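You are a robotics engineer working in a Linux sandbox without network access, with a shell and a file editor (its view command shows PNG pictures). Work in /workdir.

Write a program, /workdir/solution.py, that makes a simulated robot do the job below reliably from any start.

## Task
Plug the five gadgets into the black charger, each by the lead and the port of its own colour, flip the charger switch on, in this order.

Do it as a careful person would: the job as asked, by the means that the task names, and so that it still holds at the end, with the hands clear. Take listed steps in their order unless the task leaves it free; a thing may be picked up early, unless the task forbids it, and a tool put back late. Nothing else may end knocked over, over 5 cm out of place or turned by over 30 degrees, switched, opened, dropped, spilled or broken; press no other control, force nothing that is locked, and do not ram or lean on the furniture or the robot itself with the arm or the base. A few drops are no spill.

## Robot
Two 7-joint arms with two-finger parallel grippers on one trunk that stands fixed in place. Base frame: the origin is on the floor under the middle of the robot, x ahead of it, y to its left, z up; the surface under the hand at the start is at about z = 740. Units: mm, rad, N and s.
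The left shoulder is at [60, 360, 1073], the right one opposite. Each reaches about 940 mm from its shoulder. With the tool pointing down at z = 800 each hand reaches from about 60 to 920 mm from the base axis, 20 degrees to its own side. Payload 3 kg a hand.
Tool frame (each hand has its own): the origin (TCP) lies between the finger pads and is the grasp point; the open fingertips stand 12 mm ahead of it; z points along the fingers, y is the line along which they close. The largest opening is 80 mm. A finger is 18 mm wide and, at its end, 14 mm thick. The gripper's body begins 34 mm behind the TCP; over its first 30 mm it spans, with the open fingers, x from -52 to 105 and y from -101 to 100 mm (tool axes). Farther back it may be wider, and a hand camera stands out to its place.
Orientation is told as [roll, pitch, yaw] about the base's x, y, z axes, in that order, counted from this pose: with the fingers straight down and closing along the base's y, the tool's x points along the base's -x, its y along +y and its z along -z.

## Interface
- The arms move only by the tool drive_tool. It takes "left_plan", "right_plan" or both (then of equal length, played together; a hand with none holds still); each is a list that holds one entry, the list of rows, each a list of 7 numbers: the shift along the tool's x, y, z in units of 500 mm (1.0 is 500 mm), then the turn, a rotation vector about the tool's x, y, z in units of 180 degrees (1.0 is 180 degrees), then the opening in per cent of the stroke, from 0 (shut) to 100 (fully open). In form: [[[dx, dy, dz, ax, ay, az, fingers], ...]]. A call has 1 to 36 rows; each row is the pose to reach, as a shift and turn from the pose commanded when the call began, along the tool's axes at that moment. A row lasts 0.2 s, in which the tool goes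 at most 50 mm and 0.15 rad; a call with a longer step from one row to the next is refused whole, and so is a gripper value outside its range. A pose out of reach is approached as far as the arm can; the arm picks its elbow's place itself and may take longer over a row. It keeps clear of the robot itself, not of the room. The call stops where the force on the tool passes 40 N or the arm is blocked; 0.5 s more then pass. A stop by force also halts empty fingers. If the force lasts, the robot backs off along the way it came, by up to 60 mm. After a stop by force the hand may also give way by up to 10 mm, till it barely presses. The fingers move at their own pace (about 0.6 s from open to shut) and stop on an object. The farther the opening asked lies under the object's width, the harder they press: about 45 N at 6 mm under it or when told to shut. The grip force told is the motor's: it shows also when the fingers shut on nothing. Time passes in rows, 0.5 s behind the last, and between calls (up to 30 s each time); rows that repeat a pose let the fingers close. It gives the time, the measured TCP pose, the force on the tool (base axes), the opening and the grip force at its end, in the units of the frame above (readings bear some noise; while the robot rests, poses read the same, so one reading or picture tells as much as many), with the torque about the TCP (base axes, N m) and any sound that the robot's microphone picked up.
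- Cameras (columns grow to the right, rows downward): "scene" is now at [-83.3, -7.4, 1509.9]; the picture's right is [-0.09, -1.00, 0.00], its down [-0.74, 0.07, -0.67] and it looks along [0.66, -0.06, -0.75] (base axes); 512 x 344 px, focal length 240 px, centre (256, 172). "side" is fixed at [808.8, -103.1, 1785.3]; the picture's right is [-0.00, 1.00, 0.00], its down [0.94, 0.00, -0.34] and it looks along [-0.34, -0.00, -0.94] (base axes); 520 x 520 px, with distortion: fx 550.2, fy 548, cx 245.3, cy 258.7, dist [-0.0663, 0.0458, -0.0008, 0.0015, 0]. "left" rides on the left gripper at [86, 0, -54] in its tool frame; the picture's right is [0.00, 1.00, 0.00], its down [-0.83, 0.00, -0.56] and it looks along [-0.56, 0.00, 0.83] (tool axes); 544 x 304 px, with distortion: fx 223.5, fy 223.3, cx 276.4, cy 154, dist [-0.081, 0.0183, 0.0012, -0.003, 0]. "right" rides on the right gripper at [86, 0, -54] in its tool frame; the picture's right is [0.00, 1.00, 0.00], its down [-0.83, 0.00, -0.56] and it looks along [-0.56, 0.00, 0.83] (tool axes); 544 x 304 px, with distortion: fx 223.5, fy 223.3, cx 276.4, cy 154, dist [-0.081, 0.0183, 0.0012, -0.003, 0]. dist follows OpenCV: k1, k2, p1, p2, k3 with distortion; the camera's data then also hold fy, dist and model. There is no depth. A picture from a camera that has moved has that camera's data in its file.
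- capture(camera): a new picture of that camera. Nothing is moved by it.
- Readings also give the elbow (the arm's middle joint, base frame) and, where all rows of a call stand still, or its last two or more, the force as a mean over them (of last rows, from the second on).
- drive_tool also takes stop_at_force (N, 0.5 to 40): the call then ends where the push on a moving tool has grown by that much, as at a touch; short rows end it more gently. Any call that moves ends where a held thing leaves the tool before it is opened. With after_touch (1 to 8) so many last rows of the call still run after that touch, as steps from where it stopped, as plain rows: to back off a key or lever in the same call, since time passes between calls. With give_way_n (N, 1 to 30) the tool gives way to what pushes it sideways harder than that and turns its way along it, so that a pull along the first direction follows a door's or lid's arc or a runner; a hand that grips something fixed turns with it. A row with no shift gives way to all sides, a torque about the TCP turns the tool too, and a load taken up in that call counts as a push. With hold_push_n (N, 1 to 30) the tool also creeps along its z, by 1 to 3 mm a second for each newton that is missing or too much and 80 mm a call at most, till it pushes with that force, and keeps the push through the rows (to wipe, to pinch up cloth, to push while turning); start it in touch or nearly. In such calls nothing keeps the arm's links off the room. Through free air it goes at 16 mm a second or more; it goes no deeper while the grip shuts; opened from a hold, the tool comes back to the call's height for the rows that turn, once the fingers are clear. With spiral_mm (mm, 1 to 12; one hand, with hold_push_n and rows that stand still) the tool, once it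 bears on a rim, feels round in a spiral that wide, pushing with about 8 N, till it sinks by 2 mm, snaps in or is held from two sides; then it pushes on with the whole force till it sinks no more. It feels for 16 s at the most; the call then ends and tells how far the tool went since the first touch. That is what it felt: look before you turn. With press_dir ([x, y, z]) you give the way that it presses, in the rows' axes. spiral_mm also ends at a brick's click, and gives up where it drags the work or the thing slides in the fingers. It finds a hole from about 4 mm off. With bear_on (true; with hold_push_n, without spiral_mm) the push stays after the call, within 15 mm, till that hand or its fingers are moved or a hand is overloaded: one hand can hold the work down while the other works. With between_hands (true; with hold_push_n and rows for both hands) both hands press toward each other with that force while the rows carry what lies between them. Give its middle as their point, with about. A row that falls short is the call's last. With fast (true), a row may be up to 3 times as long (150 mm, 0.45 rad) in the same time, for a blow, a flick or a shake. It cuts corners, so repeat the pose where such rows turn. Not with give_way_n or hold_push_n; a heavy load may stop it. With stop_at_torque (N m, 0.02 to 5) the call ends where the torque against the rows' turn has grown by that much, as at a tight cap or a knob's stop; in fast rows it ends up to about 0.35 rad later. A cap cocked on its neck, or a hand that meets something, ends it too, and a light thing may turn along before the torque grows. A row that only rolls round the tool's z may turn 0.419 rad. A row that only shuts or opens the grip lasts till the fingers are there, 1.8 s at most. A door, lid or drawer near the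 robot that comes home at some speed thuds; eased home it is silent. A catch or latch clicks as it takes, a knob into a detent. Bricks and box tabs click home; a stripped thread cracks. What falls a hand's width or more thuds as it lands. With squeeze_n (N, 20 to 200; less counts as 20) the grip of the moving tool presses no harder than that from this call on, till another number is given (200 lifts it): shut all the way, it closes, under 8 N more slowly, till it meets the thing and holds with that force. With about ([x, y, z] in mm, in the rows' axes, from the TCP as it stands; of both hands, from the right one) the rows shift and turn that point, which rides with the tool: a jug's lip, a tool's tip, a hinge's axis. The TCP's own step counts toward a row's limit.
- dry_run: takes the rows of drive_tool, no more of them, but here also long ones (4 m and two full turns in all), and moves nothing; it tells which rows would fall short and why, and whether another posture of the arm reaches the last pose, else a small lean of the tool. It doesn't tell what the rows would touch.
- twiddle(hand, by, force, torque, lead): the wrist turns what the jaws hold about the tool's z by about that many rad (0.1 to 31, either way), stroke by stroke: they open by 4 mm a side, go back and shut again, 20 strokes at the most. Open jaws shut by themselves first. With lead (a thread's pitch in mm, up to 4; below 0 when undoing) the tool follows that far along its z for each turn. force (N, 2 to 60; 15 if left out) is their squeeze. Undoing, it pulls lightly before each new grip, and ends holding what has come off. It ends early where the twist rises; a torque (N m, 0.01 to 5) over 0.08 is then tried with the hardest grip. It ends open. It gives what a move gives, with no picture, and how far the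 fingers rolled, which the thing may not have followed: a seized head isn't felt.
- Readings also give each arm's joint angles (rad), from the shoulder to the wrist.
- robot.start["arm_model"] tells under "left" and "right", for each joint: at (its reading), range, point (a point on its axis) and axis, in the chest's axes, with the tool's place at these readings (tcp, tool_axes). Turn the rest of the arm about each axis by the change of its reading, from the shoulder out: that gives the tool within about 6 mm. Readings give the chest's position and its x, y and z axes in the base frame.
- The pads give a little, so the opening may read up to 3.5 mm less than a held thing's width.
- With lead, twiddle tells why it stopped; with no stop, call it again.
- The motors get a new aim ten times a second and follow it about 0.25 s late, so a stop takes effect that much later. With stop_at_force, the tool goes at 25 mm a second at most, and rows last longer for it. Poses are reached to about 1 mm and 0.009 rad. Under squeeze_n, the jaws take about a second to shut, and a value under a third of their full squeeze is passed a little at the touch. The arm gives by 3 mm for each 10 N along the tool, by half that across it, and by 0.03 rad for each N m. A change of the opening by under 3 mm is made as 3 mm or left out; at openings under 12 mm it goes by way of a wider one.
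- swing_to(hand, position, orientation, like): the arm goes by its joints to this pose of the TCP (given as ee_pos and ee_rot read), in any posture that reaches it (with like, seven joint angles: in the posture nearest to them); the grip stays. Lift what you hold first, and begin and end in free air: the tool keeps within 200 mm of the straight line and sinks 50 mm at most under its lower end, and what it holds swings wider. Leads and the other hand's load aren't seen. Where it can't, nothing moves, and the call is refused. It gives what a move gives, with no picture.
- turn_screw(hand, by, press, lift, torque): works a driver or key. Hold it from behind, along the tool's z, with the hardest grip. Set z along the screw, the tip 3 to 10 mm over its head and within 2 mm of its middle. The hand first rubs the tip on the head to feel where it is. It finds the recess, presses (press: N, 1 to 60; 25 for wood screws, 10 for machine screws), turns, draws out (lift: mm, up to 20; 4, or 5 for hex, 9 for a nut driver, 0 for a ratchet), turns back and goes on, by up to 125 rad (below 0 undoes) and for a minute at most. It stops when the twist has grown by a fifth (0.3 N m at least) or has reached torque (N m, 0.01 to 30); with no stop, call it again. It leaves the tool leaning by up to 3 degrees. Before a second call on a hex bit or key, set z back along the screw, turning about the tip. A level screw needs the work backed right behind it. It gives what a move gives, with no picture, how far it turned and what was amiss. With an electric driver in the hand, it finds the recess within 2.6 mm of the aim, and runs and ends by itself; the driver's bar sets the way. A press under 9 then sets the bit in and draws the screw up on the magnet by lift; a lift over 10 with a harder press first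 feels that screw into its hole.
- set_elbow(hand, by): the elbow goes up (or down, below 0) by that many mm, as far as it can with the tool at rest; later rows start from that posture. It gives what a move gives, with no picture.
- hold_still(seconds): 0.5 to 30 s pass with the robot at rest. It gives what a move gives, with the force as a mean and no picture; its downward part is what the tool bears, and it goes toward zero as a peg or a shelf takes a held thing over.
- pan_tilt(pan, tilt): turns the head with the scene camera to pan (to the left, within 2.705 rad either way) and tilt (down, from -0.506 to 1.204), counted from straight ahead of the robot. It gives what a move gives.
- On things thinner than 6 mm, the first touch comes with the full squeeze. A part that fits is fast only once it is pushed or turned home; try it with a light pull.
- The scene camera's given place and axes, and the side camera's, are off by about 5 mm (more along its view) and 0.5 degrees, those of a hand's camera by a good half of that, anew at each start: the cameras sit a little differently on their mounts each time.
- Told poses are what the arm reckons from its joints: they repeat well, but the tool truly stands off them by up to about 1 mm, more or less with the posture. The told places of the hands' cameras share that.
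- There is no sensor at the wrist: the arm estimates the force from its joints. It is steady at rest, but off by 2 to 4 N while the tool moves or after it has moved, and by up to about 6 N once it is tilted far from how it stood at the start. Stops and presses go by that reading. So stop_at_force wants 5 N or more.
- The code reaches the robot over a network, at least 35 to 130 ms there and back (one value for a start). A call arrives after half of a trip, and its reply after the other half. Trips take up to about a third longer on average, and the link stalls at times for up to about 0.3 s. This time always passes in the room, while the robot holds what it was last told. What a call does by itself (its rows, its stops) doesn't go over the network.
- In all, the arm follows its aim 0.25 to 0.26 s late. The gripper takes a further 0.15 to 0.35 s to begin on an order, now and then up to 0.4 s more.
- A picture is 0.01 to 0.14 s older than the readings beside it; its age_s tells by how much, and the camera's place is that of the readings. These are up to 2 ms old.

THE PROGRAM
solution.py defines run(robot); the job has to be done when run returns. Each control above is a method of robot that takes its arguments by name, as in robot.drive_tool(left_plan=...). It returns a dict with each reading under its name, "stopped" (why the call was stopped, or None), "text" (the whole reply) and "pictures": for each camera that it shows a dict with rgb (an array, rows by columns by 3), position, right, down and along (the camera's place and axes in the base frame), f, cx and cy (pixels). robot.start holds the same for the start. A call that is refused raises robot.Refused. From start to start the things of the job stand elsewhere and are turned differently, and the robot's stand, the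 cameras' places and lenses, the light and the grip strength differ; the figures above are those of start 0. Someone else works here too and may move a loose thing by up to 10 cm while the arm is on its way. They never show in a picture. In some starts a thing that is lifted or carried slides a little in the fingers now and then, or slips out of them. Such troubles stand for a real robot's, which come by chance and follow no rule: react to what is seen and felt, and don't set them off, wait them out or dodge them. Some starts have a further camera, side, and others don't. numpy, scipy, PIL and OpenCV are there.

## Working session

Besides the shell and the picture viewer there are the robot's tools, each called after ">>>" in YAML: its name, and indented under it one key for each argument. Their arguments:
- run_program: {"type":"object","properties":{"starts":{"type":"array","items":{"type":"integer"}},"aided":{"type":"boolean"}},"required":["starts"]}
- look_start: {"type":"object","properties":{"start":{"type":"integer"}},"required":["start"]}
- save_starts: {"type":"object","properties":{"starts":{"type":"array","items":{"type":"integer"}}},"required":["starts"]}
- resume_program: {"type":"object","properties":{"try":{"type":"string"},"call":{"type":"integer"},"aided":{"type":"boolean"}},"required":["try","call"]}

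Start 0 reads:
t: 0.0
left_ee_pos: [498.5, 150.5, 1107.9]
left_ee_rot: [0.0, 0.0, 0.0]
left_contact_force: [0.0, 0.0, 0.0]
left_moment: [0.0, 0.0, 0.0]
left_grip_width: 80.0
left_grasp_force: 0.1
left_joint angles: [0.33, -0.211, 0.108, 2.21, 0.024, 1.143, 0.426]
left_elbow: [69.8, 347.1, 1399.0]
right_ee_pos: [470.4, -251.6, 1068.1]
right_ee_rot: [0.0, 0.001, 0.0]
right_contact_force: [0.0, 0.0, 0.0]
right_moment: [0.0, 0.0, 0.0]
right_grip_width: 80.0
right_grasp_force: 0.0
right_joint angles: [0.136, -0.37, 0.115, 2.466, 0.049, 1.044, 0.218]
right_elbow: [21.0, -356.1, 1397.0]
chest position: [-0.1, 0.1, 1073.0]
chest axes: [[1.0, 0.0, 0.0], [0.0, 1.0, 0.0], [0.0, 0.0, 1.0]]
head pan, tilt: [-0.091, 0.841]
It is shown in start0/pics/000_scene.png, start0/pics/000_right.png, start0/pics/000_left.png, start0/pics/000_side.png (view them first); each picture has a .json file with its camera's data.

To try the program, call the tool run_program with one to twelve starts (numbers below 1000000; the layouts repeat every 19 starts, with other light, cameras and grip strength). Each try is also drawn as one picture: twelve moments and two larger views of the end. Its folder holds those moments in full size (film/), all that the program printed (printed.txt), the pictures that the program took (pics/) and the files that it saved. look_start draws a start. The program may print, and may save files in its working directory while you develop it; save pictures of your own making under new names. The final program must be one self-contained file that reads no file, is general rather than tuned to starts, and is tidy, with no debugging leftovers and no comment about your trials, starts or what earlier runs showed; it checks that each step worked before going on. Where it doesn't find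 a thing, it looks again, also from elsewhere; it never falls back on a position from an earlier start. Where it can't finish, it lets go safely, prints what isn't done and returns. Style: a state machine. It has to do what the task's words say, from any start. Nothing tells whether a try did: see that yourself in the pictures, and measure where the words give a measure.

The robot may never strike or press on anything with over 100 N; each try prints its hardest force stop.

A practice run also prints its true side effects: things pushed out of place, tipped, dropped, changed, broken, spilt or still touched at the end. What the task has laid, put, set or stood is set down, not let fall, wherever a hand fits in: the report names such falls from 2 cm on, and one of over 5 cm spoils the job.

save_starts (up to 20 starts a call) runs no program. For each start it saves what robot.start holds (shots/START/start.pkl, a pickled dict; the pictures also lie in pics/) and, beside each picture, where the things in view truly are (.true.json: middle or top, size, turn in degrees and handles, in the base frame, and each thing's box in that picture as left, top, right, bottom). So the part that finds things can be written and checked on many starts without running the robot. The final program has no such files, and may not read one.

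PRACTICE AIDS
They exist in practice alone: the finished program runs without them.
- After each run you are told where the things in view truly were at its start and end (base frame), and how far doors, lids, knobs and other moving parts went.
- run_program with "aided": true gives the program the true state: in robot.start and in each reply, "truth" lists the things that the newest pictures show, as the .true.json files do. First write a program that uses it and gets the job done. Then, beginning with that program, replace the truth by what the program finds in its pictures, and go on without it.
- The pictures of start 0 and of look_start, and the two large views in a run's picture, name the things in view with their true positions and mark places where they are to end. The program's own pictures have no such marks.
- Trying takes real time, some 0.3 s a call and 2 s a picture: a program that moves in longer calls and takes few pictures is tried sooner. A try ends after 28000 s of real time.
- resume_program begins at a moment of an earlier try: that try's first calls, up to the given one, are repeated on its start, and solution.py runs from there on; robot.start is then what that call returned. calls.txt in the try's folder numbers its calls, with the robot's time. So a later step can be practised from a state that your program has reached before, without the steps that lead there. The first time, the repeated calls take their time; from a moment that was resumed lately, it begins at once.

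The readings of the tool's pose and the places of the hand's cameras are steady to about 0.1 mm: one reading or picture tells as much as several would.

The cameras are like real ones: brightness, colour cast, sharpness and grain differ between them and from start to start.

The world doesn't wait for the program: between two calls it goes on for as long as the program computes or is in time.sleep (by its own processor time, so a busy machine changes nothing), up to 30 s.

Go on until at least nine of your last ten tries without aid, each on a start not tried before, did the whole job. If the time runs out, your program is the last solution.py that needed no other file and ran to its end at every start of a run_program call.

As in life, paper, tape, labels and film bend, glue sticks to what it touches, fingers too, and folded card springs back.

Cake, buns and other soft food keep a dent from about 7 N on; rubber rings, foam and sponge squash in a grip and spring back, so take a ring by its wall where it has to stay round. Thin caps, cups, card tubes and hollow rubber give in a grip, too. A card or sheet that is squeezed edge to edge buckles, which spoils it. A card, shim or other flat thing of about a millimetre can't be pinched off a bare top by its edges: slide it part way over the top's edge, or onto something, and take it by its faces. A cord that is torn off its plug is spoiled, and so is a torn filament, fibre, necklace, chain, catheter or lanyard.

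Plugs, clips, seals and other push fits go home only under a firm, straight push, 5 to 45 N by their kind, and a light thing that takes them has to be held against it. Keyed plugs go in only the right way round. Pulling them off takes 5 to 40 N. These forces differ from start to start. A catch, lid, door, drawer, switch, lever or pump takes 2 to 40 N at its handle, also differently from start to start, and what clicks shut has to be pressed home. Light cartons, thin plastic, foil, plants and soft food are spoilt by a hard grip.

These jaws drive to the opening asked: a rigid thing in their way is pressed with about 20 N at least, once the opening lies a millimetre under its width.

```bash
cd /workdir; ls -laR . | head -50; nproc; python3 -c "import cv2, numpy, scipy; print(cv2.__version__, numpy.__version__, scipy.__version__)"; for f in start0/pics/*.json; do echo $f; cat $f; echo; done
```

```text
.:
total 16
drwxr-xr-x  4 agent agent 4096 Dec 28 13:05 .
drwxr-xr-x 22 root  root  4096 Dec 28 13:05 ..
drwxr-xr-x  2 agent agent 4096 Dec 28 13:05 pics
drwxr-xr-x  3 agent agent 4096 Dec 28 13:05 start0

./pics:
total 8
drwxr-xr-x 2 agent agent 4096 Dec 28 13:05 .
drwxr-xr-x 4 agent agent 4096 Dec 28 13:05 ..

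./start0:
total 12
drwxr-xr-x 3 agent agent 4096 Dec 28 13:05 .
drwxr-xr-x 4 agent agent 4096 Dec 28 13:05 ..
drwxr-xr-x 2 agent agent 4096 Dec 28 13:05 pics

./start0/pics:
total 1104
drwxr-xr-x 2 agent agent   4096 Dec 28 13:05 .
drwxr-xr-x 3 agent agent   4096 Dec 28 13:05 ..
-rw-r--r-- 1 agent agent    271 Jan  1  1970 000_left.json
-rw-r--r-- 1 agent agent 223468 Jan  1  1970 000_left.png
-rw-r--r-- 1 agent agent    271 Jan  1  1970 000_right.json
-rw-r--r-- 1 agent agent 235713 Jan  1  1970 000_right.png
-rw-r--r-- 1 agent agent    195 Jan  1  1970 000_scene.json
-rw-r--r-- 1 agent agent 236333 Jan  1  1970 000_scene.png
-rw-r--r-- 1 agent agent    270 Jan  1  1970 000_side.json
-rw-r--r-- 1 agent agent 404174 Jan  1  1970 000_side.png
2
4.12.0 2.3.5 1.16.1
start0/pics/000_left.json
{"position": [411.7, 150.6, 1161.8], "right": [-0.0001, 1.0, 0.0004], "down": [0.8271, -0.0002, 0.5622], "along": [0.5622, 0.0004, -0.8271], "f": 223.5, "cx": 276.4, "cy": 154.0, "fy": 223.3, "dist": [-0.081, 0.0183, 0.0012, -0.003, 0], "model": "radial", "age_s": 0.018}
start0/pics/000_right.json
{"position": [385.4, -251.3, 1122.8], "right": [-0.0008, 1.0, 0.0001], "down": [0.8274, 0.0006, 0.5616], "along": [0.5616, 0.0006, -0.8274], "f": 223.5, "cx": 276.4, "cy": 154.0, "fy": 223.3, "dist": [-0.081, 0.0183, 0.0012, -0.003, 0], "model": "radial", "age_s": 0.037}
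start0/pics/000_scene.json
{"position": [-83.3, -7.4, 1509.9], "right": [-0.091, -0.9959, 0.0], "down": [-0.7426, 0.0678, -0.6663], "along": [0.6635, -0.0606, -0.7457], "f": 239.5, "cx": 256.0, "cy": 172.0, "age_s": 0.031}
start0/pics/000_side.json
{"position": [808.8, -103.1, 1785.3], "right": [-0.0042, 1.0, 0.0], "down": [0.942, 0.004, -0.3355], "along": [-0.3355, -0.0014, -0.942], "f": 550.2, "cx": 245.3, "cy": 258.7, "fy": 548.0, "dist": [-0.0663, 0.0458, -0.0008, 0.0015, 0], "model": "radial", "age_s": 0.074}
```

View /workdir/start0/pics/000_scene.png

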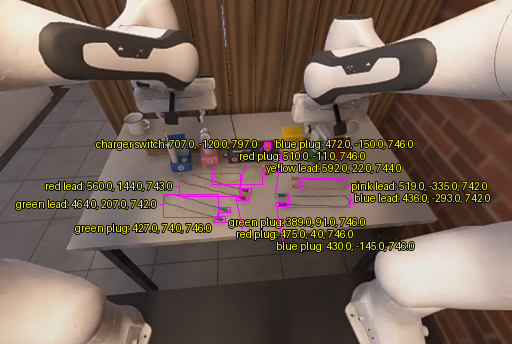

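View /workdir/start0/pics/000_right.png

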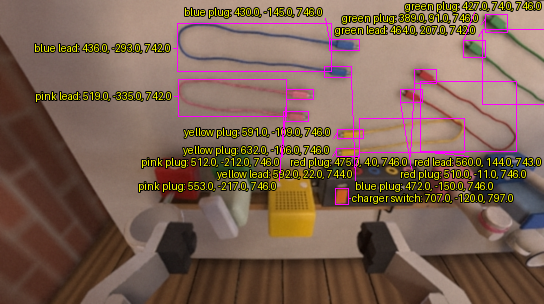

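View /workdir/start0/pics/000_left.png

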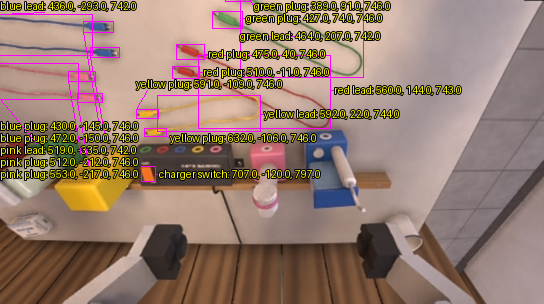

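View /workdir/start0/pics/000_side.png

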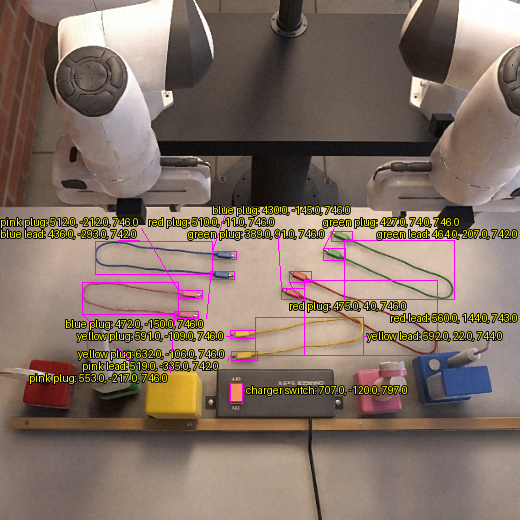

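>>> save_starts:
  starts: [0,1,2,3,4,5,6,7,8,9,10,11,12,13,14,15,16,17,18]

```text
shots/0: start.pkl, pics/000_scene.true.json, pics/000_right.true.json, pics/000_left.true.json, pics/000_side.true.json
shots/1: start.pkl, pics/000_scene.true.json, pics/000_right.true.json, pics/000_left.true.json, pics/000_side.true.json
shots/2: start.pkl, pics/000_scene.true.json, pics/000_right.true.json, pics/000_left.true.json, pics/000_side.true.json
shots/3: start.pkl, pics/000_scene.true.json, pics/000_right.true.json, pics/000_left.true.json, pics/000_side.true.json
shots/4: start.pkl, pics/000_scene.true.json, pics/000_right.true.json, pics/000_left.true.json, pics/000_side.true.json
shots/5: start.pkl, pics/000_scene.true.json, pics/000_right.true.json, pics/000_left.true.json, pics/000_side.true.json
shots/6: start.pkl, pics/000_scene.true.json, pics/000_right.true.json, pics/000_left.true.json, pics/000_side.true.json
shots/7: start.pkl, pics/000_scene.true.json, pics/000_right.true.json, pics/000_left.true.json, pics/000_side.true.json
shots/8: start.pkl, pics/000_scene.true.json, pics/000_right.true.json, pics/000_left.true.json, pics/000_side.true.json
shots/9: start.pkl, pics/000_scene.true.json, pics/000_right.true.json, pics/000_left.true.json, pics/000_side.true.json
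shots/10: start.pkl, pics/000_scene.true.json, pics/000_right.true.json, pics/000_left.true.json, pics/000_side.true.json
shots/11: start.pkl, pics/000_scene.true.json, pics/000_right.true.json, pics/000_left.true.json, pics/000_side.true.json
shots/12: start.pkl, pics/000_scene.true.json, pics/000_right.true.json, pics/000_left.true.json, pics/000_side.true.json
shots/13: start.pkl, pics/000_scene.true.json, pics/000_right.true.json, pics/000_left.true.json, pics/000_side.true.json
shots/14: start.pkl, pics/000_scene.true.json, pics/000_right.true.json, pics/000_left.true.json, pics/000_side.true.json
shots/15: start.pkl, pics/000_scene.true.json, pics/000_right.true.json, pics/000_left.true.json, pics/000_side.true.json
shots/16: start.pkl, pics/000_scene.true.json, pics/000_right.true.json, pics/000_left.true.json, pics/000_side.true.json
shots/17: start.pkl, pics/000_scene.true.json, pics/000_right.true.json, pics/000_left.true.json, pics/000_side.true.json
shots/18: start.pkl, pics/000_scene.true.json, pics/000_right.true.json, pics/000_left.true.json, pics/000_side.true.json
```

```bash
cd /workdir; ls -R shots/0; cat shots/0/pics/000_side.true.json; python3 -c "
import pickle
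s=pickle.load(open('shots/0/start.pkl','rb'))
for k,v in s.items():
    if k=='pictures':
        for c,p in v.items(): print(c,{a:(b.shape if a=='rgb' else b) for a,b in p.items()})
    else: print(k,repr(v))
"
```

```text
shots/0:
pics
start.pkl

shots/0/pics:
000_left.json
000_left.png
000_left.true.json
000_right.json
000_right.png
000_right.true.json
000_scene.json
000_scene.png
000_scene.true.json
000_side.json
000_side.png
000_side.true.json
{"time_s": 0.0, "things": [{"name": "green lead", "centre": [464.0, 207.0, 742.0], "corners": [[398.0, 111.0, 746.0], [436.0, 94.0, 746.0], [517.0, 294.0, 742.0], [491.0, 306.0, 742.0]], "top_z": 746.0, "box": [344, 240, 454, 299]}, {"name": "green plug", "centre": [389.0, 91.0, 746.0], "size": [12.0, 12.0, 48.0], "yaw": -114.0, "tilt": 90, "foot_top_z": [740.0, 752.0], "box": [331, 231, 352, 241]}, {"name": "green plug", "centre": [427.0, 74.0, 746.0], "size": [12.0, 12.0, 48.0], "yaw": -141.0, "tilt": 90, "foot_top_z": [740.0, 752.0], "box": [323, 248, 345, 260]}, {"name": "red lead", "centre": [560.0, 144.0, 743.0], "corners": [[484.0, 24.0, 746.0], [518.0, 10.0, 746.0], [627.0, 248.0, 742.0], [600.0, 261.0, 742.0]], "top_z": 746.0, "box": [304, 280, 437, 355]}, {"name": "red plug", "centre": [475.0, 4.0, 746.0], "size": [12.0, 12.0, 48.0], "yaw": 163.0, "tilt": 90, "foot_top_z": [740.0, 752.0], "box": [289, 271, 311, 282]}, {"name": "red plug", "centre": [510.0, -11.0, 746.0], "size": [12.0, 12.0, 48.0], "yaw": -156.0, "tilt": 90, "foot_top_z": [740.0, 752.0], "box": [281, 288, 304, 299]}, {"name": "yellow lead", "centre": [592.0, 22.0, 744.0], "corners": [[562.0, 112.0, 745.0], [588.0, -88.0, 746.0], [629.0, -84.0, 746.0], [595.0, 115.0, 749.0]], "top_z": 749.0, "box": [255, 317, 363, 355]}, {"name": "yellow plug", "centre":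 [591.0, -109.0, 746.0], "size": [12.0, 12.0, 48.0], "yaw": -167.0, "tilt": 90, "foot_top_z": [740.0, 752.0], "box": [230, 330, 255, 338]}, {"name": "yellow plug", "centre": [632.0, -106.0, 746.0], "size": [12.0, 12.0, 48.0], "yaw": 178.0, "tilt": 90, "foot_top_z": [740.0, 752.0], "box": [231, 351, 257, 360]}, {"name": "blue lead", "centre": [436.0, -293.0, 742.0], "corners": [[409.0, -397.0, 742.0], [444.0, -400.0, 742.0], [470.0, -172.0, 746.0], [428.0, -167.0, 746.0]], "top_z": 746.0, "box": [95, 241, 212, 274]}, {"name": "blue plug", "centre": [430.0, -145.0, 746.0], "size": [12.0, 12.0, 48.0], "yaw": 44.0, "tilt": 90, "foot_top_z": [740.0, 752.0], "box": [212, 251, 236, 259]}, {"name": "blue plug", "centre": [472.0, -150.0, 746.0], "size": [12.0, 12.0, 48.0], "yaw": 70.0, "tilt": 90, "foot_top_z": [740.0, 752.0], "box": [210, 271, 234, 279]}, {"name": "pink lead", "centre": [519.0, -335.0, 742.0], "corners": [[494.0, -417.0, 742.0], [523.0, -418.0, 742.0], [551.0, -238.0, 746.0], [509.0, -233.0, 746.0]], "top_z": 746.0, "box": [82, 282, 178, 314]}, {"name": "pink plug", "centre": [512.0, -212.0, 746.0], "size": [12.0, 12.0, 48.0], "yaw": 58.0, "tilt": 90, "foot_top_z": [740.0, 752.0], "box": [178, 290, 202, 298]}, {"name": "pink plug", "centre": [553.0, -217.0, 746.0], "size": [12.0, 12.0, 48.0], "yaw": 52.0, "tilt": 90, "foot_top_z": [740.0, 752.0], "box": [174, 311, 198, 318]}, {"name": "charger switch", "centre": [707.0, -120.0, 797.0], "handles": [[716.0, -120.0, 801.0]], "moves": "turns", "axis": [0.0, 1.0, 0.0], "pivot": [707.0, -120.0, 794.0], "now": -9.0, "shut_open": [-9.0, 9.0], "box": [230, 383, 242, 403]}]}stopped None
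text 't: 0.0\nleft_ee_pos: [498.5, 150.5, 1107.9]\nleft_ee_rot: [0.0, 0.0, 0.0]\nleft_contact_force: [0.0, 0.0, 0.0]\nleft_moment: [0.0, 0.0, 0.0]\nleft_grip_width: 80.0\nleft_grasp_force: 0.1\nleft_joint angles: [0.33, -0.211, 0.108, 2.21, 0.024, 1.143, 0.426]\nleft_elbow: [69.8, 347.1, 1399.0]\nright_ee_pos: [470.4, -251.6, 1068.1]\nright_ee_rot: [0.0, 0.001, 0.0]\nright_contact_force: [0.0, 0.0, 0.0]\nright_moment: [0.0, 0.0, 0.0]\nright_grip_width: 80.0\nright_grasp_force: 0.0\nright_joint angles: [0.136, -0.37, 0.115, 2.466, 0.049, 1.044, 0.218]\nright_elbow: [21.0, -356.1, 1397.0]\nchest position: [-0.1, 0.1, 1073.0]\nchest axes: [[1.0, 0.0, 0.0], [0.0, 1.0, 0.0], [0.0, 0.0, 1.0]]\nhead pan, tilt: [-0.091, 0.841]'
t 0.0
left_ee_pos [498.5, 150.5, 1107.9]
left_ee_rot [0.0, 0.0, 0.0]
left_contact_force [0.0, 0.0, 0.0]
left_moment [0.0, 0.0, 0.0]
left_grip_width 80.0
left_grasp_force 0.1
left_joint angles [0.33, -0.211, 0.108, 2.21, 0.024, 1.143, 0.426]
left_elbow [69.8, 347.1, 1399.0]
right_ee_pos [470.4, -251.6, 1068.1]
right_ee_rot [0.0, 0.001, 0.0]
right_contact_force [0.0, 0.0, 0.0]
right_moment [0.0, 0.0, 0.0]
right_grip_width 80.0
right_grasp_force 0.0
right_joint angles [0.136, -0.37, 0.115, 2.466, 0.049, 1.044, 0.218]
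right_elbow [21.0, -356.1, 1397.0]
chest position [-0.1, 0.1, 1073.0]
chest axes [[1.0, 0.0, 0.0], [0.0, 1.0, 0.0], [0.0, 0.0, 1.0]]
head pan, tilt [-0.091, 0.841]
scene {'position': array([ -83.3,   -7.4, 1509.9]), 'right': array([-0.091 , -0.9959,  0.    ]), 'down': array([-0.7426,  0.0678, -0.6663]), 'along': array([ 0.6635, -0.0606, -0.7457]), 'f': 239.5, 'cx': 256.0, 'cy': 172.0, 'age_s': 0.031, 'rgb': (344, 512, 3)}
right {'position': array([ 385.4, -251.3, 1122.8]), 'right': array([-8.e-04,  1.e+00,  1.e-04]), 'down': array([8.274e-01, 6.000e-04, 5.616e-01]), 'along': array([ 5.616e-01,  6.000e-04, -8.274e-01]), 'f': 223.5, 'cx': 276.4, 'cy': 154.0, 'fy': 223.3, 'dist': array([-0.081 ,  0.0183,  0.0012, -0.003 ,  0.    ]), 'model': 'radial', 'age_s': 0.037, 'rgb': (304, 544, 3)}
left {'position': array([ 411.7,  150.6, 1161.8]), 'right': array([-1.e-04,  1.e+00,  4.e-04]), 'down': array([ 8.271e-01, -2.000e-04,  5.622e-01]), 'along': array([ 5.622e-01,  4.000e-04, -8.271e-01]), 'f': 223.5, 'cx': 276.4, 'cy': 154.0, 'fy': 223.3, 'dist': array([-0.081 ,  0.0183,  0.0012, -0.003 ,  0.    ]), 'model': 'radial', 'age_s': 0.018, 'rgb': (304, 544, 3)}
side {'position': array([ 808.8, -103.1, 1785.3]), 'right': array([-0.0042,  1.    ,  0.    ]), 'down': array([ 0.942 ,  0.004 , -0.3355]), 'along': array([-0.3355, -0.0014, -0.942 ]), 'f': 550.2, 'cx': 245.3, 'cy': 258.7, 'fy': 548.0, 'dist': array([-0.0663,  0.0458, -0.0008,  0.0015,  0.    ]), 'model': 'radial', 'age_s': 0.074, 'rgb': (520, 520, 3)}
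arm_model {'left': {'at': [0.32969, -0.21153, 0.10908, 2.20906, 0.02496, 1.14354, 0.42534], 'range': [[-2.86234, 2.86234], [-1.72788, 1.72788], [-2.86234, 2.86234], [0.10472, 3.03687], [-2.86234, 2.86234], [-0.57596, 3.12414], [-3.64774, 2.07694]], 'point': [[60.0, 360.0, 0.0], [60.0, 360.0, 0.0], [-2.8, 381.5, 309.0], [70.2, 347.0, 326.2], [418.7, 186.7, 241.9], [418.7, 186.7, 241.9], [498.8, 150.3, 134.8]], 'axis': [[0.0, 0.0, -1.0], [0.3237, 0.9461, 0.0], [0.1987, -0.068, -0.9777], [0.4225, 0.9061, 0.0228], [-0.8286, 0.3759, 0.4149], [0.4132, 0.9107, 0.0001], [0.0004, -0.0003, 1.0]], 'slides': [False, False, False, False, False, False, False], 'tcp': [498.7, 150.4, 34.8], 'tool_axes': [[-1.0, 0.0006, 0.0004], [0.0006, 1.0, 0.0003], [-0.0004, 0.0003, -1.0]]}, 'right': {'at': [0.13579, -0.37001, 0.11519, 2.46632, 0.04852, 1.04441, 0.21886], 'range': [[-2.86234, 2.86234], [-1.72788, 1.72788], [-2.86234, 2.86234], [0.10472, 3.03687], [-2.86234, 2.86234], [-0.57596, 3.12414], [-3.64774, 2.07694]], 'point': [[60.0, -360.0, 0.0], [60.0, -360.0, 0.0], [-53.2, -375.5, 294.6], [21.2, -355.7, 324.3], [384.7, -270.8, 202.3], [384.7, -270.8, 202.3], [470.5, -251.7, 95.2]], 'axis': [[0.0, 0.0, 1.0], [-0.1353, 0.9908, 0.0], [-0.3583, -0.0489, 0.9323], [-0.2406, 0.9697, -0.0416], [0.8436, 0.1877, -0.5031], [-0.217, 0.9762, 0.0003], [-0.001, 0.0001, -1.0]], 'slides': [False, False, False, False, False, False, False], 'tcp': [470.4, -251.6, -4.8], 'tool_axes': [[-1.0, 0.0, 0.001], [0.0, 1.0, 0.0001], [-0.001, 0.0001, -1.0]]}}
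```

```bash
cd /workdir; mkdir -p v; cat > mont.py <<'E'
import sys,cv2,numpy as np
def mont(files,out,cols=2,scale=1.0,labels=True,crop=None):
    ims=[]
    for f in files:
        im=cv2.imread(f) if isinstance(f,str) else f
        if im is None: continue
        if crop: im=im[crop[1]:crop[3],crop[0]:crop[2]]
        im=cv2.resize(im,None,fx=scale,fy=scale,interpolation=cv2.INTER_CUBIC if scale>1 else cv2.INTER_AREA)
        if labels and isinstance(f,str): cv2.putText(im,f[-34:],(3,14),0,0.45,(0,255,255),1)
        ims.append(im)
    h=max(i.shape[0] for i in ims);w=max(i.shape[1] for i in ims)
    rows=(len(ims)+cols-1)//cols
    M=np.zeros((rows*h,cols*w,3),np.uint8)
    for k,i in enumerate(ims): M[k//cols*h:k//cols*h+i.shape[0],k%cols*w:k%cols*w+i.shape[1]]=i
    cv2.imwrite(out,M)
if __name__=='__main__':
    mont(sys.argv[4:],sys.argv[1],int(sys.argv[2]),float(sys.argv[3]))
E
python3 -c "
from mont import *
mont([f'shots/{i}/pics/000_scene.png' for i in range(19)],'v/a.png',4,1.5,crop=(90,90,430,260))
mont([f'shots/{i}/pics/000_side.png' for i in range(12)],'v/b.png',4,1)
mont([f'shots/0/pics/000_left.png'],'v/c.png',1,3)
"
```

```text
(no output)
```

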